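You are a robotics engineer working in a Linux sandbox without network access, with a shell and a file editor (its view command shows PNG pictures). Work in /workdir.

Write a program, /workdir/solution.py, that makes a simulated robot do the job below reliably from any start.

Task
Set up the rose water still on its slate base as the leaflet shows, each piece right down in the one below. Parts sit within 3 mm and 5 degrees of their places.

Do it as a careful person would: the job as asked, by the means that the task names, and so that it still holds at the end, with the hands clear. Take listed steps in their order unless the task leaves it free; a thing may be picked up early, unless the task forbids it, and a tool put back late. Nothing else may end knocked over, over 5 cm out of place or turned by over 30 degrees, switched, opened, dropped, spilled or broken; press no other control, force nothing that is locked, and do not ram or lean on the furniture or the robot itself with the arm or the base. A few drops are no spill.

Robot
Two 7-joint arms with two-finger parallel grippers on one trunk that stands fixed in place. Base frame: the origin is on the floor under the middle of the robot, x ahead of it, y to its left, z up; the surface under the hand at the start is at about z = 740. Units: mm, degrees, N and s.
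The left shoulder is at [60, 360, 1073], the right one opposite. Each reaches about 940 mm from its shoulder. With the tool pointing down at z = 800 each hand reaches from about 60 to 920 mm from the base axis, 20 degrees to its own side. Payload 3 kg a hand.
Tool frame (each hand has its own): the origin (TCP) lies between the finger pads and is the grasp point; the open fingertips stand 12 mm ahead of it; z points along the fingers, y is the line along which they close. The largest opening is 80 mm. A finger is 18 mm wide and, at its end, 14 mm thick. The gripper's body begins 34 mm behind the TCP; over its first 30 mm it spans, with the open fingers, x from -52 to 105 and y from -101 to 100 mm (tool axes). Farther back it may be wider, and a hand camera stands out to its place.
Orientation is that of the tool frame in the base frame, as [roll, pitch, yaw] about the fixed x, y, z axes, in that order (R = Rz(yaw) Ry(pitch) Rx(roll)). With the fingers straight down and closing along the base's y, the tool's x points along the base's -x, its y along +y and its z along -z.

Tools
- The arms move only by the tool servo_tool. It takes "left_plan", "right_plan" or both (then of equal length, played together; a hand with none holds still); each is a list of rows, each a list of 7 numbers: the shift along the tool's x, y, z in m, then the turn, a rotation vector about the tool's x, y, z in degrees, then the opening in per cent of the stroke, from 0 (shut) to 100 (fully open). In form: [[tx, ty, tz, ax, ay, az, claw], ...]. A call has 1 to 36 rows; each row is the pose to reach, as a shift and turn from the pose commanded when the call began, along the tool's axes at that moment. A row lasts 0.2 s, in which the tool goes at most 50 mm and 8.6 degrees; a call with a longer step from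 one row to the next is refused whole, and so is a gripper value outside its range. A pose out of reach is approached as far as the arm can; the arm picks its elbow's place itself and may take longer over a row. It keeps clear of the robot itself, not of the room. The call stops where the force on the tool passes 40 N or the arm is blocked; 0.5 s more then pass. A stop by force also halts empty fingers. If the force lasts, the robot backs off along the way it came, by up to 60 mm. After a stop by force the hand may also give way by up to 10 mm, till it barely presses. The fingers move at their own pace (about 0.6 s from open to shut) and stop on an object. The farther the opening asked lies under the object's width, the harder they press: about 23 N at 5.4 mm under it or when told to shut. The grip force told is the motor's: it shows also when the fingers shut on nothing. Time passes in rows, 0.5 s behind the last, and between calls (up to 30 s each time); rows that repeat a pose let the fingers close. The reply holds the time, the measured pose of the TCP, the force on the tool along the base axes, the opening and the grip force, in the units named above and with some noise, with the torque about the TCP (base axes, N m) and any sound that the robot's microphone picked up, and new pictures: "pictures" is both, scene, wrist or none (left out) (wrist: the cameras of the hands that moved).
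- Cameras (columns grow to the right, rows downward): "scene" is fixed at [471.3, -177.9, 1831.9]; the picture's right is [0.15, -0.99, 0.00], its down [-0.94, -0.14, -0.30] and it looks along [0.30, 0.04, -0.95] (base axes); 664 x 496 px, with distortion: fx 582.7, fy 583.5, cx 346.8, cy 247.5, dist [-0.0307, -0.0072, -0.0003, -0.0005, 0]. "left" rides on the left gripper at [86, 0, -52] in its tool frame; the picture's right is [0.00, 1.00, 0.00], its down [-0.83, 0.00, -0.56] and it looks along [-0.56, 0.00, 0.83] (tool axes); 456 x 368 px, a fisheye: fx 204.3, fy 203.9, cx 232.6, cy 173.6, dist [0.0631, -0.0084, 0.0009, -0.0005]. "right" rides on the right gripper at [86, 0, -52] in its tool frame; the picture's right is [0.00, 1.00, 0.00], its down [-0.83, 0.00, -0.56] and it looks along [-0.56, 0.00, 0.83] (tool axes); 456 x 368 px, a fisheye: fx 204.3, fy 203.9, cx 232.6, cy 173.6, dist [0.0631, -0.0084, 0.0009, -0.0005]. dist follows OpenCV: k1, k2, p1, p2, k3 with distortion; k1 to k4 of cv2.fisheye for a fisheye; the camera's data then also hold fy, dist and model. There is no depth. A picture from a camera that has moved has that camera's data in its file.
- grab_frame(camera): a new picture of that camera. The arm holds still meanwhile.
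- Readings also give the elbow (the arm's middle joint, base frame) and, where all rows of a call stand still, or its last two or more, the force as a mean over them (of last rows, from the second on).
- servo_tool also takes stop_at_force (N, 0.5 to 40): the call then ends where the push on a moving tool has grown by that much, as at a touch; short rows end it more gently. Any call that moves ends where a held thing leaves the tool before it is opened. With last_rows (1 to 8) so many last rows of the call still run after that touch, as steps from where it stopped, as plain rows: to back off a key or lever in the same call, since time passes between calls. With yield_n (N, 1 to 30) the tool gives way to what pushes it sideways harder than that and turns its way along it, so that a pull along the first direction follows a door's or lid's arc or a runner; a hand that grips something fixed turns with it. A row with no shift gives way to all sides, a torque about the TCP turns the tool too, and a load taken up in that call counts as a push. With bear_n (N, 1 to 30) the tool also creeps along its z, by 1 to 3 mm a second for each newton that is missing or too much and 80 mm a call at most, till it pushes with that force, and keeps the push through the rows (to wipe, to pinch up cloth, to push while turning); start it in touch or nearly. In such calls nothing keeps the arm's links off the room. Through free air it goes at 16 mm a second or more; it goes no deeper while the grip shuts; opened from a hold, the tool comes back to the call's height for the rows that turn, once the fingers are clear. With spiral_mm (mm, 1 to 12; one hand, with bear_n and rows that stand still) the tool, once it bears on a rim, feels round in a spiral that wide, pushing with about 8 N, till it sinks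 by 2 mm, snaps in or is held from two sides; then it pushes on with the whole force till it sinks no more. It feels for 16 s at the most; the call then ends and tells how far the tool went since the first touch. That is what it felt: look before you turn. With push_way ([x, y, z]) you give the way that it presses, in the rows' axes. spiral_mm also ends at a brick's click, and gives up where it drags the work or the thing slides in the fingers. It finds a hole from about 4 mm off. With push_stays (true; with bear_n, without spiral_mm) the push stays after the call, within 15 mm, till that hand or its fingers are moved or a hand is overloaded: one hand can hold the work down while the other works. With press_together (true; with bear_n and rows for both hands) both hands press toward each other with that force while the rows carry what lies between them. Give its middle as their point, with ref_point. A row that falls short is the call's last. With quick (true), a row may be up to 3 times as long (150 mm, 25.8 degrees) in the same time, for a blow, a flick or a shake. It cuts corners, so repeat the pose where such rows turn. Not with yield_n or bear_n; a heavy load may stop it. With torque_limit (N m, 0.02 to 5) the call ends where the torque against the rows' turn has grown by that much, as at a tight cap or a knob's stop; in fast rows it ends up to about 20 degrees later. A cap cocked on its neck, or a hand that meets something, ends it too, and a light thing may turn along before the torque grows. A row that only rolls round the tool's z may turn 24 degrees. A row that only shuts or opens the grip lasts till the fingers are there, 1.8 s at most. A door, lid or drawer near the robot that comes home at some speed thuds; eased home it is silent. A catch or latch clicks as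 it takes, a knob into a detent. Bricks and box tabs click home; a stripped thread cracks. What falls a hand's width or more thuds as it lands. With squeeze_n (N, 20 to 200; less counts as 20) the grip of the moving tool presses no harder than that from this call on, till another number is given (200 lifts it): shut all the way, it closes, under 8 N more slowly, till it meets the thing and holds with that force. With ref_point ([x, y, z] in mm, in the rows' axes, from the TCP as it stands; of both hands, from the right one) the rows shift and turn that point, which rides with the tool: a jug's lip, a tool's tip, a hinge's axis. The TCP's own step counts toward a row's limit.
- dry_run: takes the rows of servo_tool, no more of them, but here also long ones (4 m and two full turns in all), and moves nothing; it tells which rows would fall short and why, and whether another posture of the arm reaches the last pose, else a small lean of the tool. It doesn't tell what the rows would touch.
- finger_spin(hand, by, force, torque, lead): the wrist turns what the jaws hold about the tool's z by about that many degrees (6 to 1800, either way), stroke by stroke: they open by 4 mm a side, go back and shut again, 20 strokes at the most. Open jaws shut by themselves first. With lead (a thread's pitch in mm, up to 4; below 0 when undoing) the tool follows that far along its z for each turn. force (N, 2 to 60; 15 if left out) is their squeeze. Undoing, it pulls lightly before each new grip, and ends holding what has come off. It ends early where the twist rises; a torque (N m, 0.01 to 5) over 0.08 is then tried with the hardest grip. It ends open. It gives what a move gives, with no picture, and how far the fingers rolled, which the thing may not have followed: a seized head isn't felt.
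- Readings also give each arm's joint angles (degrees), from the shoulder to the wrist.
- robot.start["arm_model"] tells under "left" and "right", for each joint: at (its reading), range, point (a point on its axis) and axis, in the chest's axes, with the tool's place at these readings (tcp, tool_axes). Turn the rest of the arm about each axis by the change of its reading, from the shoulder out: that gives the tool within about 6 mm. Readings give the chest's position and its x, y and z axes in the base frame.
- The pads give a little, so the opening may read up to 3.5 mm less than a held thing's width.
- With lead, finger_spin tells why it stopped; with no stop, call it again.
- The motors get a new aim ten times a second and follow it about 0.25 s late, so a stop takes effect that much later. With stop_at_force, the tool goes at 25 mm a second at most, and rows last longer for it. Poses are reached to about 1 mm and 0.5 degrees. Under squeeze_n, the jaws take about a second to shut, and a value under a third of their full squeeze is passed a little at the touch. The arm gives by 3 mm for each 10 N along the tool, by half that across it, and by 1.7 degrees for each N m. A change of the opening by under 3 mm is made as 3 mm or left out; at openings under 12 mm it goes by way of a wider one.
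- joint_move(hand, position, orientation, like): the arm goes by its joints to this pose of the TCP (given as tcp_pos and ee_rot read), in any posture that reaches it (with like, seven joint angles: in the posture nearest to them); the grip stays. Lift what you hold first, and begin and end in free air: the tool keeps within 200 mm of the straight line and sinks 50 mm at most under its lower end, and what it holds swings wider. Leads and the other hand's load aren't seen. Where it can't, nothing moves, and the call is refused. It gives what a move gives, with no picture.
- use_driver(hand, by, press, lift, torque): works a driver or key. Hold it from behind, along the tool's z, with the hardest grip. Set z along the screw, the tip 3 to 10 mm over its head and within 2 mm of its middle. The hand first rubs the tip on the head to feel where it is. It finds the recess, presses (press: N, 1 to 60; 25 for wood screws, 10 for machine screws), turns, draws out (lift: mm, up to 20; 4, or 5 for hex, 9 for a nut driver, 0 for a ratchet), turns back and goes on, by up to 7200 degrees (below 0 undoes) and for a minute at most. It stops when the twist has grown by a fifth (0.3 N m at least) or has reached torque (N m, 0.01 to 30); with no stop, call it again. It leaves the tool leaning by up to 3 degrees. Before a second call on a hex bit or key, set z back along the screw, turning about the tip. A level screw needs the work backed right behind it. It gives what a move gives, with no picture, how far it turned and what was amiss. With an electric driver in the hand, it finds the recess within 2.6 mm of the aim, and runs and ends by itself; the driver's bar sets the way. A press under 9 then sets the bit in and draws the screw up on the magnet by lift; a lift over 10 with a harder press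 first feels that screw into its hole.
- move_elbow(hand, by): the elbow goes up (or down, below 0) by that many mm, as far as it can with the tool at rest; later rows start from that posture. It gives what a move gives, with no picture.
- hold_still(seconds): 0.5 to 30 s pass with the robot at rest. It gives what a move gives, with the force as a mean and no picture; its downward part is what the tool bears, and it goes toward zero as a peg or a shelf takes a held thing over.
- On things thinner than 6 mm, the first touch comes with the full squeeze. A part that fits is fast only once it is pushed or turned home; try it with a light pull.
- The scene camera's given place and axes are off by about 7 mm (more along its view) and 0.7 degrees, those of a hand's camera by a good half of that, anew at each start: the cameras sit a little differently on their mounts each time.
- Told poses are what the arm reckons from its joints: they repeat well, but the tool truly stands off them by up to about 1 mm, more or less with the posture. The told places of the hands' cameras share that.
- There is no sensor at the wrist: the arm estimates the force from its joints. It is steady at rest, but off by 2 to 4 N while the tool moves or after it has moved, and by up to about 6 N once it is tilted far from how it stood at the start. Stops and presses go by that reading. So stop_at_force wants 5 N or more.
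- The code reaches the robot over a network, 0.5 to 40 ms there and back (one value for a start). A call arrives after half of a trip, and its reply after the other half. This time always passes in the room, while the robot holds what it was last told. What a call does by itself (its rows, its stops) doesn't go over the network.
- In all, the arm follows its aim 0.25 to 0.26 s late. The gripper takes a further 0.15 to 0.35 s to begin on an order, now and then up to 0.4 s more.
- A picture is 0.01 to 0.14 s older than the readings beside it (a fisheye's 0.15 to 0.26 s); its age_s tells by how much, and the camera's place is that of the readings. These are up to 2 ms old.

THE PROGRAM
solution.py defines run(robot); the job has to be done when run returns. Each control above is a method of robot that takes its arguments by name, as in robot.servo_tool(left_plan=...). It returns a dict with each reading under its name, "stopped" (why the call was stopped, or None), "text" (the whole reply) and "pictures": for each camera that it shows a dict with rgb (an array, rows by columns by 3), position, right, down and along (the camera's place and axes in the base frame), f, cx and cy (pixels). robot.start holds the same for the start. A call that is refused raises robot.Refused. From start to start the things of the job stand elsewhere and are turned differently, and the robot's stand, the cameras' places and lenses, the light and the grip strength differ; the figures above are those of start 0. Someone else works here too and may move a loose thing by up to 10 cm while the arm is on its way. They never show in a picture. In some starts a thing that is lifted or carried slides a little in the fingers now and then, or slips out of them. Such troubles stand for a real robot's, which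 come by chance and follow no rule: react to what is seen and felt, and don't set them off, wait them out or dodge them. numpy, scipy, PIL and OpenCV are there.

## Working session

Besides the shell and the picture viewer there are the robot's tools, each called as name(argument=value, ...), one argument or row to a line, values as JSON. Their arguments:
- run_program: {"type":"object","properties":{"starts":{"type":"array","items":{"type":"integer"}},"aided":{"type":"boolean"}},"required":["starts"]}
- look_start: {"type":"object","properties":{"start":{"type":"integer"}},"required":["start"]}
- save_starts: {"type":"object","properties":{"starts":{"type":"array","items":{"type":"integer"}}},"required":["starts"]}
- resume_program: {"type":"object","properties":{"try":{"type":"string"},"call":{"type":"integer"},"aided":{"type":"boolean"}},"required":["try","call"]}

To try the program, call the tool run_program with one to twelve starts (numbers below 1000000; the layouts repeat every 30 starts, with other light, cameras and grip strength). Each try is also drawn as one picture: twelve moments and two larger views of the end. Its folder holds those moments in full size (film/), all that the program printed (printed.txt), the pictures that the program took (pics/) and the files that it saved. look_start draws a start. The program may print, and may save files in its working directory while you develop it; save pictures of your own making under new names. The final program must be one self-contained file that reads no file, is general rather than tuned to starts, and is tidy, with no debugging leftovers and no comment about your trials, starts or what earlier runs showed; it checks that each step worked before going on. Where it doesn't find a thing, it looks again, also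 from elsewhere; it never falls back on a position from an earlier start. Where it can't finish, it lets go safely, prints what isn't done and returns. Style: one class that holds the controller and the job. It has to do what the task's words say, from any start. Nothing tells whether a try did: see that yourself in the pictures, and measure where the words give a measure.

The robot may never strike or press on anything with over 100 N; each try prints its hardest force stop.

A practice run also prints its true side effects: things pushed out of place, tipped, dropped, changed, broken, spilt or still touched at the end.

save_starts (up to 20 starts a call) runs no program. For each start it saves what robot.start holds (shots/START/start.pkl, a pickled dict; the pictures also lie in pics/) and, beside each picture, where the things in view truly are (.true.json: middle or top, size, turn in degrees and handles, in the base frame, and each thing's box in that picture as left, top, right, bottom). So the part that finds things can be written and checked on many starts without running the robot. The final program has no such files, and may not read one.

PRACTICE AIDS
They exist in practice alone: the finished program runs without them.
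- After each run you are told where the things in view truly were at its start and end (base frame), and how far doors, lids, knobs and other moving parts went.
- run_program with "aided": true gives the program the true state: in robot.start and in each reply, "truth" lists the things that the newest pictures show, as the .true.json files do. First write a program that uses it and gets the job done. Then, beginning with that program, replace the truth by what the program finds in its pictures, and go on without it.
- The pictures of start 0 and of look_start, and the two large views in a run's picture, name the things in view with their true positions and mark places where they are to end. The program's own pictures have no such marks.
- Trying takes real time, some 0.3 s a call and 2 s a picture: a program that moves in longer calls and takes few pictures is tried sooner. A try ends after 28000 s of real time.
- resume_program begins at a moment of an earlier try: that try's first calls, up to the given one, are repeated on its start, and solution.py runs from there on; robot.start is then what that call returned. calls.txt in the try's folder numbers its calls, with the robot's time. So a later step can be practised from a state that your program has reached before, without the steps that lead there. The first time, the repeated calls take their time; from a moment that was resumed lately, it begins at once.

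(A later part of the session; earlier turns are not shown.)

```bash
cd /workdir && cat -n src/3plan.py | sed -n 261,483p
```

```text
   261	        if name != 'pipe':
   262	            return self.thing(name, seat.p + seat.R[:, 2] * PARTS[name].rise)
   263	        high, low = (things[n].p + things[n].R[:, 2] * self.shapes[n].height for n in seats_of(name))
   264	        return self.thing(name, (*(high + low)[:2] / 2, low[2] - PARTS[name].depth), turn('z', bearing(low - high)))
   265	
   266	    def built_up_to(self, name, things):
   267	        """The things as they will stand when it is this part's turn."""
   268	        things = dict(things)
   269	        for earlier in list(PARTS)[:list(PARTS).index(name)]:
   270	            things[earlier] = self.seat_pose(earlier, things)
   271	        return things
   272	
   273	    def room_map(self, things):
   274	        """The distance from each cell of the table to the nearest thing."""
   275	        return cv2.distanceTransform(np.uint8(self.height_map(things) <= TABLE), cv2.DIST_L2, 5) * MAP_STEP
   276	
   277	    def free_spots(self, part, things):
   278	        """Places on the table where the part could stand for a while, the roomiest near it first."""
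   279	        room = self.room_map([t for t in things if t.name != part.name]) - part.shape.radius
   280	        spots = np.array([(x, y, TABLE) for x in range(580, 841, 20) for y in range(-440, 521, 20)])
   281	        room = room[self.map_cells(spots)]
   282	        cost = np.linalg.norm(spots - part.p, axis=1) / 300 + 2 * ramp(room, 90, 20)
   283	        chosen = []
   284	        for k in np.argsort(cost):
   285	            if room[k] > 22 and all(np.linalg.norm(spots[k] - other) > 65 for other in chosen):
   286	                chosen.append(spots[k])
   287	        return chosen
   288	
   289	    def plan_relay(self, part, now, avoid=()):
   290	        """A transfer to a free spot from which the part can go to its seat when its turn comes."""
   291	        later, plans = self.built_up_to(part.name, self.things), []
   292	        target, later = self.seat_pose(part.name, later), list(later.values())
   293	        takes = self.takes(part, now, 'any')
   294	        spots = [spot for spot in self.free_spots(part, now + later)
   295	                 if all(np.linalg.norm((spot - p)[:2]) > 170 for p in avoid)]
   296	        for spot in spots[:24] if takes else ():
   297	            stand = self.thing(part.name, spot)
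   298	            second = self.plan_transfer(stand, target, later)
   299	            first = second and self.plan_transfer(part, stand, now, takes=takes)
   300	            if first:
   301	                first.target = stand
   302	                first.cost += second.cost + np.linalg.norm(spot - part.p) / 200 + RELAY_COST
   303	                plans.append(first)
   304	            if len(plans) > 9:
   305	                break
   306	        return cheapest(plans)
   307	
   308	    def plan_turn(self, part, now, plan_onward):
   309	        """A transfer that lays a fallen part so that the given planner can go on from there."""
   310	        takes, plans = self.takes(part, now, 'any'), []
   311	        for spot in self.free_spots(part, now)[:8] if takes else ():
   312	            for yaw, tilt in product(range(0, 360, 60), TILTS[part.name].lying):
   313	                laid = self.laid(part.name, spot, turn('z', yaw) @ turn('x', tilt))
   314	                first = self.plan_transfer(part, laid, now, takes=takes)
   315	                second = first and plan_onward(laid)
   316	                if second:
   317	                    first.target = laid
   318	                    first.cost += second.cost + np.linalg.norm(spot - part.p) / 200 + RELAY_COST
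   319	                    plans.append(first)
   320	            if len(plans) > 5:
   321	                break
   322	        return cheapest(plans)
   323	
   324	    def plan_removal(self, part, now):
   325	        """A transfer that lets a fallen part down on open table as it is turned, to settle there as it will."""
   326	        takes = self.takes(part, now, 'any')
   327	        for spot in self.free_spots(part, now)[:12] if takes and has_fallen(part) else ():
   328	            place = self.laid(part.name, spot, part.R)
   329	            plan = np.linalg.norm(place.p - part.p) > 80 and self.plan_transfer(part, place, now, takes=takes)
   330	            if plan:
   331	                plan.target = place
   332	                return plan
   333	        return None
   334	
   335	    def plan_righting(self, part, now):
   336	        """A transfer that sets a fallen part upright where it lies."""
   337	        stand = self.thing(part.name, (*self.centre(part)[:2], TABLE))
   338	        return self.plan_transfer(part, stand, now, takes=self.takes(part, now, 'any'))
   339	
   340	    def plan_receipts(self):
   341	        """Transfers of the pipe to its seat from poses in the air in which the other hand may hold it out."""
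   342	        later = self.built_up_to('pipe', self.things)
   343	        target, later, plans = self.seat_pose('pipe', later), list(later.values()), []
   344	        heights = self.headroom(later)
   345	        for hand, y, yaw, tilt, end in product(HANDS, (-90, 0, 90), (-30, 0, 30), (35, 45), (0, 180)):
   346	            R = turn('z', yaw) @ turn('x', -HANDS[hand] * tilt) @ turn('z', end)
   347	            offered = self.thing('pipe', HANDOVER + (0, y, 0) - R @ target.shape.middle, R)
   348	            plan = self.plan_transfer(offered, target, later, takes=self.takes(offered, later, 'taking', [hand]))
   349	            if plan:
   350	                p, R = plan.take
   351	                if self.route(hand, self.facing(hand, PARK[hand]), (p - 110 * R[:, 2], R), heights, 40):
   352	                    plans.append(plan)
   353	        return sorted(plans, key=lambda plan: plan.cost)
   354	
   355	    def plan_handover(self, pipe, now, receipts):
   356	        """A transfer of the fallen pipe, by its long leg, to where the other hand takes it on."""
   357	        takes, plans = self.takes(pipe, now, 'giving'), []
   358	        for receipt in receipts:
   359	            giver = OTHER_HAND[receipt.hand]
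   360	            plan = giver in takes and self.plan_transfer(pipe, receipt.part, now, takes={giver: takes[giver]})
   361	            if plan:
   362	                plan.onward, plan.cost = receipt, plan.cost + receipt.cost
   363	                plans.append(plan)
   364	        return cheapest(plans)
   365	
   366	    def plan_aside(self, part, now):
   367	        """A transfer that brings a part to a better place to go on from."""
   368	        if part.name == 'pipe':
   369	            receipts = self.plan_receipts()
   370	            return (self.plan_handover(part, now, receipts)
   371	                    or self.plan_turn(part, now, lambda laid: self.plan_handover(laid, now, receipts[:16]))
   372	                    or self.plan_removal(part, now))
   373	        relay = self.plan_relay(part, now)
   374	        if has_fallen(part) and not (relay and relay.cost < 7 * RELAY_COST):
   375	            return cheapest([relay, self.plan_turn(part, now, lambda laid: self.plan_righting(laid, now))])
   376	        return relay
   377	
   378	    def plan_part(self, name):
   379	        """The next transfer for a part: to its seat, or to a better place to take it from."""
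   380	        part, later, direct = self.things[name], self.built_up_to(name, self.things), None
   381	        target, later = self.seat_pose(name, later), list(later.values())
   382	        if not has_fallen(part):
   383	            direct = self.plan_transfer(part, target, later)
   384	        elif name == 'pipe':
   385	            direct = self.plan_transfer(part, target, later, takes=self.takes(part, later, 'any'))
   386	        if (name == 'pipe' and (direct or not has_fallen(part))) or (direct and direct.cost < 2 * RELAY_COST):
   387	            return direct
   388	        return cheapest([direct, self.plan_aside(part, list(self.things.values()))])
   389	
   390	    def plan_clearing(self, name):
   391	        """A transfer that takes a later part out of this one's way."""
   392	        part, target, plans = self.things[name], self.seat_pose(name, self.things), []
   393	        for other in (self.things[n] for n in self.remaining() if n not in (name, 'pipe')):
   394	            if min(np.linalg.norm((other.p - t.p)[:2]) for t in (part, target)) < 190:
   395	                freed = self.plan_transfer(part, target, [t for t in self.things.values() if t is not other])
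   396	                plan = freed and self.plan_relay(other, list(self.things.values()), (part.p, target.p))
   397	                if plan:
   398	                    plan.cost += freed.cost
   399	                    plans.append(plan)
   400	        return cheapest(plans)
   401	
   402	    def plan_freeing(self, name):
   403	        """A transfer that begins to take away what hems a part in, be it loose parts or the top of a stack."""
   404	        part, now = self.things[name], list(self.things.values())
   405	        loose = sorted((n for n in self.remaining() if n not in (name, 'pipe')),
   406	                       key=lambda n: np.linalg.norm(self.things[n].p - part.p))[:2]
   407	        first, second = ([n for n in reversed(stack) if n in self.seated] for stack in STACKS)
   408	        groups = [near + first[:i] + second[:j] for near in ([], loose[:1], loose[1:], loose)
   409	                  for i in range(len(first) + 1) for j in range(len(second) + 1)]
   410	        chances = set()
   411	        for group in sorted(groups, key=len):
   412	            rest = [t for t in now if t.name not in group]
   413	            chance = sum(np.isfinite(holds[2]).sum() for _, holds in self.takes(part, rest, 'any').values())
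   414	            if group and chance not in chances and self.plan_aside(part, rest):
   415	                plan = self.plan_relay(self.things[group[0]], now, [part.p])
   416	                if plan:
   417	                    return plan
   418	            chances.add(chance)
   419	        return None
   420	
   421	    def plan_next(self, name):
   422	        """The transfer that best brings on the part whose turn it is."""
   423	        plan = self.plan_part(name)
   424	        if not has_fallen(self.things[name]) and name == self.remaining()[0] and not (
   425	                plan and plan.cost < 3 * RELAY_COST):
   426	            plan = cheapest([plan, self.plan_clearing(name)])
   427	        return plan or self.plan_freeing(name)
   428	
   429	    def effort(self, things):
   430	        """How awkward the whole job is with the things standing so."""
   431	        total = 0
   432	        for name in PARTS:
   433	            later = self.built_up_to(name, things)
   434	            target, others = self.seat_pose(name, later), list(later.values())
   435	            cost = getattr(self.plan_transfer(things[name], target, others, False), 'cost', 100)
   436	            if cost > 2 * RELAY_COST and name != 'pipe':
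   437	                cost = min(cost, 2 * RELAY_COST + getattr(self.plan_transfer(target, target, others, False),
   438	                                                          'cost', 100))
   439	            total += cost
   440	        return total
   441	
   442	    def with_slate(self, p, R):
   443	        things = dict(self.things, slate=self.thing('slate', p, R))
   444	        things.update({name: self.thing(name, p + R @ offset) for name, offset in RINGS.items()})
   445	        return things
   446	
   447	    def plan_slate_shift(self):
   448	        """A small shift of the slate by its large ring, if the job is out of easy reach without one."""
   449	        slate, ring = self.things['slate'], self.things['large ring']
   450	        limit = self.effort(self.things) - 2 * RELAY_COST
   451	        if limit < 20:
   452	            return None
   453	        others = [t for t in self.things.values() if t.name != 'slate' and t.name not in RINGS]
   454	        heights, best = self.grown(self.height_map(others), 8), None
   455	        for way in range(120, 241, 20):
   456	            for angle in (0, -18, 18):
   457	                for length in (40, 25):
   458	                    shift = turn('z', way)[:, 0] * length
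   459	                    sweep = np.vstack([slate.p + t * shift + slate.shape.skin[::3] @ (turn('z', t * angle) @ slate.R).T
   460	                                       for t in (.3, .6, 1)])
   461	                    if (heights[self.map_cells(sweep)] < TABLE + 5).all():
   462	                        things = self.with_slate(slate.p + shift, turn('z', angle) @ slate.R)
   463	                        plan = self.plan_slide(ring, things['large ring'], angle, others)
   464	                        cost = plan.cost + self.effort(things) + abs(angle) / 6 if plan else np.inf
   465	                        if cost < limit:
   466	                            best, limit = plan, cost
   467	                            best.target = things['slate']
   468	                        break
   469	        return best
   470	
   471	    def plan_slide(self, ring, target, angle, others):
   472	        """A hold on the ring that can follow it over the table to the target."""
   473	        grasps, options = [g for g in self.part_grasps[ring.name] if 'usual' in g.kinds], []
   474	        ends = ring, self.thing(ring.name, target.p, turn('z', angle) @ ring.R)
   475	        maps = self.obstacle_maps(ring, others)
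   476	        for hand in HANDS:
   477	            (p0, R0, cost0, yaw0), (p1, R1, cost1, yaw1) = (self.holds(hand, t, grasps, maps) for t in ends)
   478	            cost = cost0 + cost1 + np.where(abs(yaw1 - yaw0) > 90, np.inf, 0)
   479	            k = np.unravel_index(cost.argmin(), cost.shape)
   480	            options.append(Record(hand=hand, cost=cost[k], part=ring, width=grasps[0].width,
   481	                                  take=(p0[k], R0[k]), put=(p1[k], R1[k])))
   482	        return cheapest(options)
   483	
```

```bash
cd /workdir && cat -n src/4move.py; cat mk.sh; cat dev/mkdrop.sh; cat dev/drop2.py; cat dev/rep.py; cat dev/off.py; cat dev/ed.py; cat dev/sm.py
```

```text
     1	    # ---------------------------------------------------------------- moving
     2	
     3	    def pose(self, hand):
     4	        return np.array(self.reading[hand + '_tcp_pos'], float), turn('xyz', self.reading[hand + '_ee_rot'])
     5	
     6	    def gap(self, hand):
     7	        return self.reading[hand + '_finger_gap']
     8	
     9	    def scenery(self):
    10	        return [t for t in self.things.values() if not (self.held and t is self.held.part)]
    11	
    12	    def phantoms(self):
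    13	        """Parts that went astray at their seats, and so may still be there, as they would stand in them."""
    14	        places = {name: self.seat_pose(name, self.built_up_to(name, self.things)) for name in self.last_places}
    15	        return {name: place for name, place in places.items()
    16	                if np.linalg.norm((place.p - self.last_places[name])[:2]) < 60}
    17	
    18	    def hold(self, hand, part):
    19	        """Ties the part to the tool as both stand now."""
    20	        p, R = self.pose(hand)
    21	        self.held = Record(hand=hand, part=part, p=(part.p - p) @ R, R=R.T @ part.R, gap=self.gap(hand))
    22	
    23	    def servo(self, hand, poses, **options):
    24	        """Plays one row for each pose. Returns whether they all ran."""
    25	        while poses:
    26	            p0, R0 = self.pose(hand)
    27	            turns = [Rotation.from_matrix(R0.T @ R).as_rotvec(degrees=True) for _, R in poses[:35]]
    28	            count = next((k for k, t in enumerate(turns) if np.linalg.norm(t) > 150), len(turns))
    29	            rows = [[*map(float, (p - p0) @ R0 / 1000), *map(float, t), self.opening[hand] / .8]
    30	                    for (p, _), t in zip(poses[:count], turns)]
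    31	            self.reading = self.robot.servo_tool(**{hand + '_plan': rows + rows[-1:]}, **options)
    32	            stopped, held, poses = self.reading['stopped'], self.held, poses[count:]
    33	            if held and held.hand == hand:
    34	                p, R = self.pose(hand)
    35	                held.part.p, held.part.R = p + R @ held.p, R @ held.R
    36	                if 'left the tool' in str(stopped) or self.gap(hand) < held.gap - max(4, .3 * held.gap):
    37	                    self.held, self.last_places[held.part.name] = None, self.centre(held.part)
    38	                    raise Moved(f'the {held.part.name} slipped out of the fingers')
    39	            if stopped:
    40	                return False
    41	        return True
    42	
    43	    @staticmethod
    44	    def spaced(poses, step):
    45	        """Rows along the poses, at most a step apart."""
    46	        p, R = (np.array(v) for v in zip(*poses))
    47	        turns = Rotation.from_matrix(R)
    48	        effort = np.maximum(np.linalg.norm(np.diff(p, axis=0), axis=1) / step,
    49	                            np.degrees((turns[:-1].inv() * turns[1:]).magnitude()) / min(7, step / 2))
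    50	        marks = np.r_[0, np.cumsum(effort + 1e-6)]
    51	        stops = np.linspace(0, marks[-1], int(marks[-1]) + 2)[1:]
    52	        return list(zip(np.c_[tuple(np.interp(stops, marks, axis) for axis in p.T)],
    53	                        Slerp(marks, turns)(stops).as_matrix()))
    54	
    55	    def shift(self, hand, by, step, **options):
    56	        """Moves the tool in a straight line without turning it. Returns whether it got there."""
    57	        p, R = self.pose(hand)
    58	        return self.servo(hand, self.spaced([(p, R), (p + by, R)], step), **options)
    59	
    60	    def travel(self, hand, goal, via=None):
    61	        """Goes to the goal, or to the lowest clear place above it. Returns False if there is no way."""
    62	        start, carrying = self.pose(hand), self.held and self.held.hand == hand
    63	        load = self.load_points(self.held.part, start) if carrying else None
    64	        gap = self.gap(hand) if carrying else max(self.gap(hand), self.opening[hand])
    65	        heights = self.headroom(self.scenery() + list(self.phantoms().values()))
    66	        poses = self.route(hand, start, goal, heights, gap, load, via)
    67	        if poses is None:
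    68	            return False
    69	        step = 20 if carrying else 40
    70	        rows = self.spaced([start, poses[0]], step)
    71	        rows = rows + rows[-1:] if poses[0][0][2] > start[0][2] + 2 else []
    72	        rows += self.spaced(poses if rows else [start] + poses[1:], step)
    73	        count = 15 if not carrying and abs(self.reading[hand + '_joint angles'][2]) > 25 else len(rows)
    74	        for first in range(0, len(rows), count):
    75	            clear = self.servo(hand, rows[first:first + count])
    76	            arrived = np.linalg.norm(self.pose(hand)[0] - rows[:first + count][-1][0]) < 6
    77	            if not carrying and (arrived if clear else 'blocked' in self.reading['stopped']):
    78	                self.straighten(hand)
    79	            if not clear:
    80	                raise Setback(f'the {hand} arm met something on its way')
    81	        return arrived
    82	
    83	    def straighten(self, hand):
    84	        """Brings the elbow back over the arm's line where it has wandered, in steps so that the tool hardly dips."""
    85	        joints, angles, (p, R) = self.reading[hand + '_joint angles'], self.reading[hand + '_ee_rot'], self.pose(hand)
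    86	        if abs(joints[2]) > 15 + self.posture(hand, p, R).sideways:
    87	            way = p - HAND_LENGTH * R[:, 2] - self.shoulder[hand]
    88	            straight = [bearing(way), joints[1], 0, joints[3], 0, *joints[5:]]
    89	            try:
    90	                for like in np.linspace(joints, straight, int(abs(joints[2]) / 17) + 2)[1:].tolist():
    91	                    self.reading = self.robot.joint_move(hand=hand, position=p.tolist(), orientation=angles, like=like)
    92	            except self.robot.Refused:
    93	                self.reading = self.robot.move_elbow(hand=hand, by=60)
    94	
    95	    def go(self, hand, goal, via=None):
    96	        if not self.travel(hand, goal, via):
    97	            raise Setback(f'the {hand} hand found no way')
    98	
    99	    def set_jaws(self, hand, opening, **options):
   100	        self.opening[hand] = min(opening, 80.0)
   101	        self.servo(hand, [self.pose(hand)], **options)
   102	
   103	    def facing(self, hand, p, yaw=0.0):
   104	        """An upright tool pose at p, with the yaw counted from the arm's direction."""
   105	        way = np.array(p) - self.shoulder[hand]
   106	        return np.array(p, float), tool_axes(bearing(way) + yaw)
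   107	
   108	    def park(self, hand):
   109	        goal = self.facing(hand, PARK[hand])
   110	        p, R = self.pose(hand)
   111	        if np.linalg.norm(p - goal[0]) > 10 and not self.travel(hand, goal):
   112	            p, R = self.pose(hand)
   113	            top = p + UP * max(0, 1050 - p[2]) + (self.shoulder[hand] - p) * (.1, .1, 0)
   114	            upright = tool_axes(self.posture(hand, p, R).yaw)
   115	            self.servo(hand, self.spaced([(p, R), (top, R), (top, upright)], 10), stop_at_force=15)
   116	            self.go(hand, goal)
   117	
   118	    def use(self, hand):
   119	        """Clears the other arm out of the way."""
   120	        self.park(OTHER_HAND[hand])
   121	
   122	    def look(self, hand):
   123	        picture = self.robot.grab_frame(camera=hand)['pictures'][hand]
   124	        return self.make_view(hand, picture, self.pose(hand), self.gap(hand))
   125	
#!/bin/bash
cd /workdir
if [ "$1" = final ]; then cat src/[0-9]*.py | grep -v -e 'self\.note(' -e '# dev$' > solution.py; else cat src/[0-8]*.py dev/tail.py > solution.py; fi
python3 -c "import ast;ast.parse(open('solution.py').read())" && wc -l solution.py
#!/bin/bash
# mkdrop.sh "{probabilities}" seed
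cd /workdir; ./mk.sh; python3 -c "
import sys; open('solution.py','a').write(open('dev/drop.py').read()%(sys.argv[1],int(sys.argv[2])))" "$1" "$2"
class _End(Exception): pass
class _Many(_Drop):
    """drops again and again on the way to the seat; ends when the last of the dropped parts is seated"""
    def transfer(s,plan):
        s._seat=not plan.target
        super().transfer(plan)
        if all(n in s.seated for n in _P): raise _End()
    def take(s,plan):
        s._n=getattr(s,'_n',{}); n=plan.part.name
        super().take(plan); s._left=None
        if n in _P and s._seat and s._n.get(n,0)<_P[n]:
            s._n[n]=s._n.get(n,0)+1; s._left=int(s._rng.integers(7,24))
    def run(s):
        try: super().run()
        except _End: print('ok')
_Dbg=_Many
from off import *
class Stop(Exception): pass
def load(d):
    f=open(d+'/rec.pkl','rb'); out=[]
    while True:
        try: out.append(pickle.load(f))
        except EOFError: return out
class Rep:
    class Refused(Exception): pass
    def __init__(s,d,stop=10**9):
        s.rec=load(d); s.start=s.rec[0]; s.n=0; s.stop=stop
    def __getattr__(s,name):
        def call(**kw):
            if s.n>=s.stop or s.n+1>=len(s.rec): raise Stop()
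            s.n+=1; nm,k,r=s.rec[s.n]
            if nm!=name: print('diverged at',s.n,nm,name); raise Stop()
            return r
        return call
def state(d,stop):
    """state of the run's own code at a call, moved onto the current class"""
    ns={}; code=open(d+'/solution.py').read(); exec(code[:code.index('import pickle as _pk')],ns)
    r=Rep(d,stop); b=ns['StillBuilder'](r)
    try: b.run()
    except Stop: pass
    s=new()
    for k in ('mount','table_end','seated','reading','opening','shoulder'): setattr(s,k,getattr(b,k))
    s.things={k:s.thing(t.name,t.p,t.R) for k,t in b.things.items()}
    s.held=b.held
    if s.held: s.held.part=s.things[s.held.part.name]
    s.rec=r.rec
    return s
def rview(s,n):
    nm,kw,g=s.rec[n]; h=kw['camera']
    while n>0 and s.rec[n][0]=='grab_frame': n-=1
    r=s.rec[n][2] if n else s.rec[0]
    return s.make_view(h,g['pictures'][h],(np.array(r[h+'_tcp_pos']),turn('xyz',r[h+'_ee_rot'])),r[h+'_finger_gap'])
import sys,pickle,json,time,glob
import numpy as np, cv2
from scipy.spatial.transform import Rotation as Rot
np.set_printoptions(precision=2,suppress=True,linewidth=170)
src=''.join(open(f).read() for f in sorted(glob.glob('/workdir/src/[0-8]*.py')))
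exec(src)
StillBuilder.note=lambda *a:None
L=json.load(open('/workdir/layouts.json'))
TN={'tea light':'tea light','stove sleeve':'stove sleeve','boiler':'copper boiler','petal column':'petal column','onion head':'onion head','bottle':'rose water bottle','coil cooler':'coil cooler','pipe':'swan neck pipe','slate':'slate base','cooler block':'cooler block','leaflet':'leaflet','glass dome':'glass dome','rose':'rose head','pipe rest':'pipe rest'}
def new():
    return StillBuilder(Record(start=pickle.load(open('/workdir/shots/0/start.pkl','rb'))))
def lv(s,f,h=None):
    d=pickle.load(open(f,'rb')); r=d['read']; h=h or ('right' if 'right' in f.split('/')[-1] else 'left')
    v=s.make_view(h,d['pic'],(np.array(r[h+'_tcp_pos']),Rot.from_euler('xyz',r[h+'_ee_rot'],degrees=True).as_matrix()),r[h+'_finger_gap']); v.truth=d['truth']; return v
def draw(s,v,things,sc=2,others=None,crop=None):
    im=cv2.resize((255*(v.picture['rgb'][:,:,::-1]/255.)**0.7).astype(np.uint8),None,fx=sc,fy=sc,interpolation=cv2.INTER_CUBIC)
    for t in things:
        for u in s.edges(v,t,things if others is None else others)[1]: cv2.circle(im,tuple(np.int32(np.round((u+.5)*sc-.5))),1 if sc>2.5 else 0,(0,255,0),-1)
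    if crop is not None:
        u=np.int32(s.project(v,crop[0])*sc);k=int(crop[1]*sc)
        im=cv2.copyMakeBorder(im,k,k,k,k,0)[u[1]:u[1]+2*k,u[0]:u[0]+2*k]
    return cv2.rotate(im,cv2.ROTATE_180)
def tile(ims,cols):
    h=max(i.shape[0] for i in ims);w=max(i.shape[1] for i in ims)
    M=np.zeros((h*((len(ims)+cols-1)//cols),w*cols,3),np.uint8)
    for k,i in enumerate(ims): M[k//cols*h:k//cols*h+i.shape[0],k%cols*w:k%cols*w+i.shape[1]]=i
    return M

def world(s,k):
    T=L[str(k)];W={}
    for n,tn in TN.items():
        t=T.get(tn)
        if t is None: continue
        R=turn('z',t['yaw']);p=np.array([*t['centre'][:2],t['foot_top_z'][0]],float)
        if n=='leaflet': p-=96*R[:,1]
        if n=='rose': p[2]=740
        W[n]=s.thing(n,p,np.eye(3) if s.shapes[n].round else R)
    for n,o in RINGS.items(): W[n]=s.thing(n,W['slate'].p+W['slate'].R@o)
    W['pipe rest']=s.thing('pipe rest',W['pipe'].p-[0,0,12],W['pipe'].R)
    sh=T['plate block']['centre'][1]-400 if 'plate block' in T else T['name plate']['centre'][1]-400 if 'name plate' in T else 200
    W.setdefault('glass dome',s.thing('glass dome',[800,455+sh,740]));W.setdefault('rose',s.thing('rose',[650,505+sh,740]))
    s.table_end=max(-680,-775+sh)
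    return W
def lean(R): return np.degrees(np.arccos(min(1,-R[2,2])))*(1 if R[2,0]<0 else -1)
def sub(f,a,b):
    f='/workdir/'+f; s=open(f).read(); assert s.count(a)==1,(f,a,s.count(a)); open(f,'w').write(s.replace(a,b))
def cut(f,a,b,new):
    """replace from marker a up to (not including) marker b"""
    f='/workdir/'+f; s=open(f).read(); assert s.count(a)==1,(f,a,s.count(a)); i=s.index(a); j=s.index(b,i+1) if b else len(s); open(f,'w').write(s[:i]+new+s[j:])
H,I,S,P,M,J=['src/%s.py'%n for n in ('0head','1init','2see','3plan','4move','5job')]
# brief summary of run logs: sm.py prefix [starts]
import sys,glob,re,numpy as np
for d in sorted(glob.glob('/workdir/runs/%s_start*'%sys.argv[1]),key=lambda d:int(d.split('start')[1])):
    st=d.split('start')[1]
    if len(sys.argv)>2 and st not in sys.argv[2:]: continue
    print('==',st)
    for l in open(d+'/log.txt'):
        l=l.rstrip(); m=re.match(r' *\d+/ *\d+ +\d+s (.{6}) (\w+) +d\[(.*?)\] r\[(.*?)\] m(\S+)',l)
        show='fallen' in l or ' close ' in l or '!!' in l and 'watch' not in l or 'call' in l
        if m:
            tag=m[2]; D=np.array(m[3].split(),float); R=np.array(m[4].split(),float); q=float(m[5])
            show=(q<.42 and 'stove' not in m[1] and tag not in('there','press','press2','grip')) or q<.3 and tag not in('there','press')
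            if tag=='load': show|=np.linalg.norm(D)>2.5 or np.linalg.norm(R)>2
            if tag=='press': show|=abs(D[2])>1.8 or 'NOSTOP' in l
            if tag in('press2','atseat'): show=True
            if tag in('hover','grip','seat','placed','shift'): show|=np.linalg.norm(D)>3.5 or np.linalg.norm(R)>3
        m=re.search(r'plan .* cost (\S+) yaw \S+ (.*)',l)
        if m: show=float(m[1])>6 or bool(m[2].strip())
        if show: print(l[:150])
```

```bash
cd /workdir && for k in 15 21; do echo == $k; cut -c1-140 runs/038_start$k/log.txt | grep -v -e ' there ' | head -70; done; cat dev/tail.py dev/drop.py
```

```text
== 15
 35/14   52s boiler found  [710.0 317.6 740.0] m0.71 axis [-0.0 -0.0 57.3]
 35/14   52s coil c found  [650.2 -283.4 740.0] m0.66 axis [0.0 -0.0 57.3]
 35/14   52s onion  found  [914.7 175.0 740.0] m0.72 axis [0.0 -0.0 57.3]
 35/14   52s rose   found  [645.8 609.6 740.0] m0.48 axis [0.0 0.0 57.3]
 35/14   52s petal  found  [709.6 194.6 740.0] m0.69 axis [-0.0 -0.0 57.3]
 35/14   52s pipe   found  [756.8 -281.4 752.0] m0.74 axis [0.0 -0.0 57.3]
 35/14   52s stove  found  [607.0 127.2 740.0] m0.67 axis [0.0 0.0 57.3]
 35/14   52s tea li found  [669.2 46.5 740.0] m0.78 axis [-0.0 -0.0 57.3]
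 35/14   52s bottle found  [655.1 -79.9 740.0] m0.61 axis [0.0 -0.0 57.3]
 35/14   52s glass  found  [802.1 557.3 740.0] m0.69 axis [-0.0 0.0 57.3]
 35/14   52s cooler found  [630.8 -184.7 740.0] m0.67 axis [-0.0 0.0 57.3]
 35/14   52s tea li plan   [669.2 46.5 740.0] right lean 0 cost 3.0 yaw -36->-36 
 40/15   70s tea li hover  d[-0.2 -0.5 -0.0] r[0.0 0.0 0.0] m0.74 n82
 42/16   78s tea li low    d[1.7 -1.0 0.0] r[-0.0 -0.0 -0.0] m0.71 n82
 44/17   80s tea li grip   d[0.2 0.4 0.0] r[-0.0 0.0 0.0] m0.64 n48 at[669.2 46.4 740.0] gap 79.9 36.7 F 0 17
 46/17   85s !! test drop of the tea light at [ 742. -103.  791.]
 51/18   94s !! truth tea light [729.0, -66.0, 764.0] tilt 0
 73/28  123s tea li close  [731.0 -66.4 755.3] m0.76 axis [-0.3 0.2 57.3]
 73/28  123s tea li fallen [731.0 -66.4 755.3] m0.76 axis [-0.3 0.2 57.3]
 73/28  123s tea li plan   [731.0 -66.4 755.3] right lean 6 cost 2.9 yaw 48->48 
 75/29  130s tea li hover  d[0.7 0.0 0.0] r[0.0 -0.0 0.0] m0.93 n66
 77/30  137s tea li low    d[-1.5 -0.3 0.0] r[0.0 -0.0 0.0] m0.83 n68
 79/31  139s tea li grip   d[0.7 0.0 0.0] r[0.0 0.0 -0.0] m0.26 n36 at[732.3 -66.4 755.3] gap 79.9 36.7 F 0 17
 83/32  144s !! test drop of the tea light at [774. -47. 799.]
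 87/33  152s !! truth tea light [743.0, -21.0, 764.0] tilt 0
110/43  180s tea li atseat d[0.7 0.9 0.3] r[-0.3 0.7 0.0] m0.52 n324
117/46  193s tea li close  [744.7 -20.5 756.3] m0.71 axis [-0.5 -0.5 57.3]
117/46  193s tea li fallen [744.7 -20.5 756.3] m0.71 axis [-0.5 -0.5 57.3]
117/46  193s tea li plan   [744.7 -20.5 756.3] right lean 1 cost 0.2 yaw 72->60 
119/47  201s tea li hover  d[-0.8 -0.3 -0.0] r[0.0 0.0 0.0] m0.80 n82
121/48  207s tea li low    d[-0.3 0.9 0.0] r[0.0 -0.0 0.0] m0.78 n82
123/49  209s tea li grip   d[0.4 -0.2 -0.0] r[-0.0 -0.0 -0.0] m0.67 n47 at[744.2 -21.0 756.3] gap 79.9 36.7 F 0 17
127/50  214s !! test drop of the tea light at [780. -53. 785.]
131/51  223s !! truth tea light [746.0, -36.0, 768.0] tilt 12
154/61  252s tea li atseat d[0.9 0.5 1.1] r[-1.2 -0.1 0.0] m0.56 n332
154/61  252s tea li plan   [779.7 -53.2 756.0] right lean 6 cost 0.2 yaw 48->48 
156/62  258s tea li hover  d[-4.0 -4.2 -0.0] r[-0.0 0.0 0.0] m0.69 n64
159/62  268s !! the hand met something on its way down to the tea light
185/73  302s tea li atseat d[1.2 0.7 -0.4] r[-1.0 -0.4 0.0] m0.57 n269
185/73  302s tea li plan   [779.7 -53.2 756.0] right lean -0 cost 0.4 yaw -24->-24 
187/74  307s tea li hover  d[-0.4 0.8 0.0] r[0.0 0.0 -0.0] m0.59 n73
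189/75  313s tea li low    d[-8.5 5.5 -0.0] r[-0.0 0.0 0.0] m0.31 n77
192/75  318s !! the fingers did not close on the tea light
222/86  359s tea li atseat d[0.8 0.6 -0.2] r[-1.6 1.4 0.0] m0.56 n307
222/86  359s tea li plan   [779.7 -53.2 756.0] right lean -0 cost 0.6 yaw 144->144 
227/87  370s tea li hover  d[5.7 -1.0 -0.0] r[0.0 -0.0 0.0] m0.84 n65
229/88  377s tea li low    d[4.7 -7.4 0.0] r[-0.0 0.0 -0.0] m0.40 n80
232/88  384s !! the fingers did not close on the tea light
264/99  427s tea li atseat d[2.2 0.6 1.6] r[-1.2 0.2 0.0] m0.56 n324
264/99  427s tea li plan   [779.7 -53.2 756.0] right lean -6 cost 0.7 yaw 180->180 
269/100  440s tea li hover  d[7.6 0.2 0.0] r[0.0 -0.0 0.0] m0.90 n70
271/101  447s tea li low    d[3.4 -2.5 0.0] r[0.0 0.0 0.0] m0.38 n77
274/101  451s !! the fingers did not close on the tea light
307/112  498s tea li atseat d[2.0 0.5 3.3] r[-2.3 0.2 0.0] m0.56 n329
307/112  498s tea li plan   [781.7 -52.7 759.3] right lean -5 cost 0.8 yaw 216->216 
312/113  512s tea li hover  d[5.4 2.2 -0.5] r[-0.0 -0.5 0.0] m0.70 n74
315/114  521s tea li low    d[4.6 2.7 -0.0] r[0.3 -0.3 0.0] m0.47 n78
318/114  528s !! the fingers did not close on the tea light
351/125  574s tea li atseat d[2.2 0.6 2.2] r[-1.6 -0.2 0.0] m0.56 n324
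351/125  574s tea li plan   [781.9 -52.6 758.2] left lean 19 cost 1.7 yaw -24->-24 
354/126  586s tea li hover  d[-4.2 2.0 0.2] r[-0.1 0.2 -0.0] m0.56 n64
356/127  592s tea li low    d[-5.4 -1.7 -0.4] r[0.2 0.5 -0.0] m0.24 n68
357/127  594s !! the tea light was gone when the fingers came down
385/138  632s tea li atseat d[2.3 2.2 -7.5] r[3.4 -0.8 0.0] m0.69 n212
385/138  632s !! no way was found to move the tea light
cpu 50 {'left': [1.46, 6.42, 0.34, -0.42, 0.11, 0.11], 'right': [-0.49, 2.23, -6.59, -0.33, 0.24, -0.26]}
== 21
 36/14   53s boiler found  [683.6 306.7 740.0] m0.67 axis [-0.0 0.0 57.3]
 36/14   53s coil c found  [613.4 -268.7 740.0] m0.59 axis [-0.0 0.0 57.3]
 36/14   53s onion  found  [878.8 416.2 740.0] m0.68 axis [-0.0 -0.0 57.3]
 36/14   53s rose   found  [659.5 656.5 740.0] m0.42 axis [-0.0 0.0 57.3]
 36/14   53s petal  found  [876.4 259.2 740.0] m0.67 axis [-0.0 0.0 57.3]
 36/14   53s pipe   found  [806.9 -220.9 752.0] m0.51 axis [0.0 0.0 57.3]
 36/14   53s stove  found  [719.3 438.7 740.0] m0.69 axis [-0.0 -0.0 57.3]
 36/14   53s tea li found  [622.6 178.6 740.0] m0.62 axis [0.0 -0.0 57.3]
 36/14   53s bottle found  [669.4 29.6 740.0] m0.51 axis [0.0 -0.0 57.3]
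 36/14   53s glass  found  [801.5 607.4 740.0] m0.66 axis [-0.0 0.0 57.3]
 36/14   53s cooler found  [629.8 -135.2 740.0] m0.66 axis [-0.0 0.0 57.3]
 36/14   53s tea li plan   [622.6 178.6 740.0] left lean -0 cost 0.1 yaw -72->-84 
 44/15   70s tea li hover  d[0.3 -1.3 -0.0] r[0.0 0.0 0.0] m0.76 n82
 46/16   78s tea li low    d[0.3 -0.8 0.0] r[-0.0 -0.0 0.0] m0.65 n82
 48/17   79s tea li grip   d[0.5 0.5 0.0] r[0.0 -0.0 -0.0] m0.63 n47 at[623.3 177.8 740.0] gap 36.7 80.1 F 19 0
 52/18   85s !! test drop of the tea light at [787. 120. 784.]
 56/19   94s !! truth tea light [748.0, 116.0, 767.0] tilt 11
 80/29  126s tea li atseat d[0.6 3.2 -2.8] r[-0.4 -0.8 0.0] m0.56 n229
 80/29  126s tea li plan   [787.9 122.3 753.2] left lean 1 cost 0.0 yaw 12->12 
 82/30  131s tea li hover  d[-1.3 -2.6 0.0] r[-0.0 -0.0 0.0] m0.43 n57
 84/31  137s tea li low    d[-7.4 -4.2 0.0] r[0.0 -0.0 0.0] m0.40 n54
 87/31  144s !! the fingers did not close on the tea light
118/42  188s tea li atseat d[0.2 -9.2 -1.6] r[-0.8 0.8 0.0] m0.36 n230
128/45  205s tea li close  [752.6 97.7 761.9] m0.65 axis [-14.6 4.8 55.2]
128/45  205s tea li fallen [752.6 97.7 761.9] m0.65 axis [-14.6 4.8 55.2]
128/45  205s tea li plan   [752.6 97.7 761.9] left lean 10 cost 0.8 yaw 1->48 
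130/46  210s tea li hover  d[-0.3 1.1 -0.5] r[0.2 0.3 0.0] m0.72 n80
132/47  217s tea li low    d[0.8 0.4 -0.4] r[2.3 0.9 0.5] m0.58 n82
134/48  218s tea li grip   d[0.0 0.4 -0.0] r[0.0 0.0 0.0] m0.55 n47 at[752.3 99.1 761.4] gap 36.7 80.1 F 19 0
136/48  221s !! test drop of the tea light at [750. 107. 786.]
140/49  231s !! truth tea light [748.0, 100.0, 767.0] tilt 10
165/59  266s tea li atseat d[1.0 -9.8 -2.8] r[-0.5 -0.6 0.0] m0.41 n227
175/62  282s tea li close  [749.8 101.0 761.6] m0.62 axis [-13.9 0.7 55.6]
175/62  282s tea li fallen [749.8 101.0 761.6] m0.62 axis [-13.9 0.7 55.6]
175/62  282s tea li plan   [749.8 101.0 761.6] left lean 8 cost 0.7 yaw 4->48 
177/63  288s tea li hover  d[-1.1 0.4 -0.5] r[-0.2 0.7 -0.0] m0.83 n81
179/64  294s tea li low    d[-0.1 -0.5 0.1] r[0.4 0.4 0.1] m0.83 n82
181/65  296s tea li grip   d[0.0 -0.5 0.0] r[0.0 0.0 0.0] m0.51 n47 at[748.7 100.9 761.1] gap 36.7 80.1 F 18 0
183/65  300s !! test drop of the tea light at [746. 128. 783.]
187/66  309s !! truth tea light [744.0, 125.0, 764.0] tilt 0
215/76  348s tea li atseat d[2.6 -10.9 -5.4] r[-1.9 -0.4 0.0] m0.41 n219
225/79  365s tea li close  [744.2 126.3 756.8] m0.70 axis [-0.7 0.2 57.3]
225/79  365s tea li fallen [744.2 126.3 756.8] m0.70 axis [-0.7 0.2 57.3]
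225/79  365s tea li plan   [744.2 126.3 756.8] left lean 1 cost 0.0 yaw -96->-96 
230/80  375s tea li hover  d[0.7 -1.0 -0.0] r[0.0 0.0 0.0] m0.75 n81
232/81  382s tea li low    d[-0.6 0.1 0.0] r[-0.0 0.0 -0.0] m0.78 n82
234/82  384s tea li grip   d[-0.2 0.1 0.0] r[-0.0 -0.0 -0.0] m0.65 n46 at[744.7 125.4 756.9] gap 36.4 80.1 F 19 0
239/84  388s tea li load   d[-0.1 -0.5 -0.1] r[-0.2 0.0 -0.0] m0.83 n46
239/84  388s small  seat   d[2.9 -5.1 -0.0] r[0.0 -0.0 -0.0] m0.16 n152
239/84  388s !! the small ring is not where it was
241/85  390s tea li load   d[0.0 -0.7 -0.6] r[-0.1 0.0 -0.0] m0.79 n46
271/96  441s tea li atseat d[1.1 -10.7 -6.4] r[-1.8 -0.8 0.0] m0.39 n219
280/99  456s tea li close  [744.4 126.7 757.3] m0.76 axis [-0.3 -0.4 57.3]
280/99  456s tea li fallen [744.4 126.7 757.3] m0.76 axis [-0.3 -0.4 57.3]
280/99  456s tea li plan   [744.4 126.7 757.3] left lean -1 cost 0.0 yaw -96->-96 
285/100  467s tea li hover  d[0.7 -0.6 -0.0] r[-0.0 -0.0 -0.0] m0.77 n81
287/101  474s tea li low    d[-0.6 0.1 0.0] r[-0.0 0.0 -0.0] m0.78 n82
289/102  476s tea li grip   d[-0.2 0.1 -0.0] r[-0.0 0.0 0.0] m0.68 n48 at[744.9 126.2 757.3] gap 36.4 80.1 F 19 0
294/104  480s tea li load   d[-0.1 -1.2 -1.2] r[-0.5 0.1 0.0] m0.87 n48
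294/104  480s small  seat   d[2.2 -5.6 -0.0] r[0.0 0.0 -0.0] m0.19 n145
294/104  480s !! the small ring is not where it was
296/105  482s tea li load   d[0.1 -0.0 0.4] r[0.7 -0.1 0.0] m0.78 n46
328/116  533s tea li atseat d[1.1 -10.0 -6.3] r[-1.4 -0.5 0.0] m0.42 n218
337/119  548s tea li close  [744.6 127.7 757.4] m0.65 axis [-0.3 -0.5 57.3]
337/119  548s tea li fallen [744.6 127.7 757.4] m0.65 axis [-0.3 -0.5 57.3]
337/119  548s tea li plan   [744.6 127.7 757.4] left lean -1 cost 0.0 yaw -96->-96 
342/120  560s tea li hover  d[0.8 -0.8 -0.0] r[-0.0 -0.0 -0.0] m0.77 n81
344/121  566s tea li low    d[0.2 0.5 0.0] r[-0.0 0.0 -0.0] m0.76 n81
346/122  568s tea li grip   d[0.0 -0.1 -0.0] r[-0.0 0.0 -0.0] m0.65 n48 at[745.4 126.8 757.4] gap 36.4 80.1 F 18 0
351/124  572s tea li load   d[-0.1 -0.6 0.2] r[-0.1 0.0 -0.0] m0.84 n46
import pickle as _pk, time as _tm
_TN={'tea light':'tea light','stove sleeve':'stove sleeve','boiler':'copper boiler','petal column':'petal column','onion head':'onion head','bottle':'rose water bottle','coil cooler':'coil cooler','pipe':'swan neck pipe'}
class _Rec:
    def __init__(s,robot):
        s._r=robot; s.start=robot.start; s.Refused=robot.Refused; s.f=open('rec.pkl','wb'); s.log=open('log.txt','w'); _pk.dump(dict(robot.start),s.f); s.n=0; s.pics=0
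    def __getattr__(s,name):
        def call(**kw):
            r=getattr(s._r,name)(**kw); s.n+=1; s.pics+=name=='grab_frame'
            _pk.dump((name,kw,dict(r)),s.f); s.f.flush()
            if r.get('stopped') and 'as much as was asked' not in r['stopped']: print('   call',s.n,str(r['stopped'])[:150],file=s.log,flush=True)
            return r
        return call
class _Dbg(StillBuilder):
    def note(s,tag,a=None,b=None):
        if a is None: print('%3d/%2d %4.0fs !! %s'%(s.robot.n,s.robot.pics,s.reading['time_s'],tag),file=s.robot.log,flush=True); return
        if tag=='plan' and not hasattr(s,'_w'): s._w=1; _pk.dump(({k:(t.name,t.p,t.R) for k,t in s.things.items()},s.table_end),open('world.pkl','wb'))
        r=s.robot; f=lambda v:'['+' '.join('%.1f'%x for x in v)+']'
        if tag=='plan':
            R=b.take[1]; line='%s %s lean %.0f cost %.1f yaw %.0f->%.0f %s'%(f(a.p),b.hand,np.degrees(np.arccos(min(1,-R[2,2])))*(1 if R[2,0]<0 else -1),b.cost,s.posture(b.hand,*b.take).yaw,s.posture(b.hand,*b.put).yaw,f(b.target.p) if b.target else '')
        elif b is None: line='%s m%.2f axis %s'%(f(a.p),a.match,f(a.R[:,2]*57.3))
        else:
            d=Rotation.from_matrix(a.R@b.R.T).as_rotvec(degrees=True) if not a.shape.round else np.degrees(np.cross(b.R[:,2],a.R[:,2]))
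            line='d%s r%s m%.2f n%d'%(f(a.p-b.p),f(d),a.match,getattr(a,'seen',0))
            if tag in('placed','grip'): line+=' at'+f(a.p)
            if tag=='grip': line+=' gap %.1f %.1f F %.0f %.0f'%(s.gap('left'),s.gap('right'),s.reading['left_gripper_force'],s.reading['right_gripper_force'])
            if tag.startswith('press') and not s.reading['stopped']: line+=' NOSTOP'
        print('%3d/%2d %4.0fs %-6s %-6s %s'%(r.n,r.pics,s.reading['time_s'],a.name[:6],tag,line),file=r.log,flush=True)
def run(robot):
    t=_tm.process_time(); r=_Rec(robot); b=_Dbg(r)
    try: b.run()
    finally: print('cpu %.0f'%(_tm.process_time()-t),{h:m.round(2).tolist() for h,m in b.mount.items()},file=r.log,flush=True)
import re as _re
_P=%s
class _Drop(_Dbg):
    """opens the jaws at a random moment of a carry"""
    def take(s,plan):
        super().take(plan); n=plan.part.name
        if not hasattr(s,'_rng'): s._rng=np.random.default_rng(int(abs(s.things['slate'].p[1])/8)+%d); s._done=set()
        s._left=None
        if n in _P and n not in s._done and s._rng.random()<_P[n]: s._left=int(s._rng.integers(7,24))
        s._done.add(n)
    def servo(s,hand,poses,**o):
        if s.held and s.held.hand==hand and getattr(s,'_left',None) is not None and not o:
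            if len(poses)<s._left: s._left-=len(poses)+2; s._left=max(s._left,1)
            else:
                poses=poses[:s._left+2][:34]; s._left=None; p0,R0=s.pose(hand); held=s.held
                rows=[[*map(float,(p-p0)@R0/1000),*map(float,Rotation.from_matrix(R0.T@R).as_rotvec(degrees=True)),0.] for p,R in poses]
                for r in rows[-3:]: r[6]=(held.gap+5)/.8
                s.reading=s.robot.servo_tool(**{hand+'_plan':rows}); p,R=s.pose(hand); held.part.p,held.part.R=p+R@held.p,R@held.R
                s.held=None; s.last_places[held.part.name]=s.centre(held.part); s._lost=held.part.name
                raise Moved('test drop of the %%s at %%s'%%(held.part.name,held.part.p.round()))
        return super().servo(hand,poses,**o)
    def look(s,hand):
        r=s.robot.grab_frame(camera=hand)
        for t in r.get('truth') or []:
            if t['name']==_TN.get(getattr(s,'_lost',None)): s.note('truth %%s %%s tilt %%s'%%(t['name'],t['centre'],t['tilt'])); s._lost=None
        return s.make_view(hand,r['pictures'][hand],s.pose(hand),s.gap(hand))
_Dbg=_Drop
```

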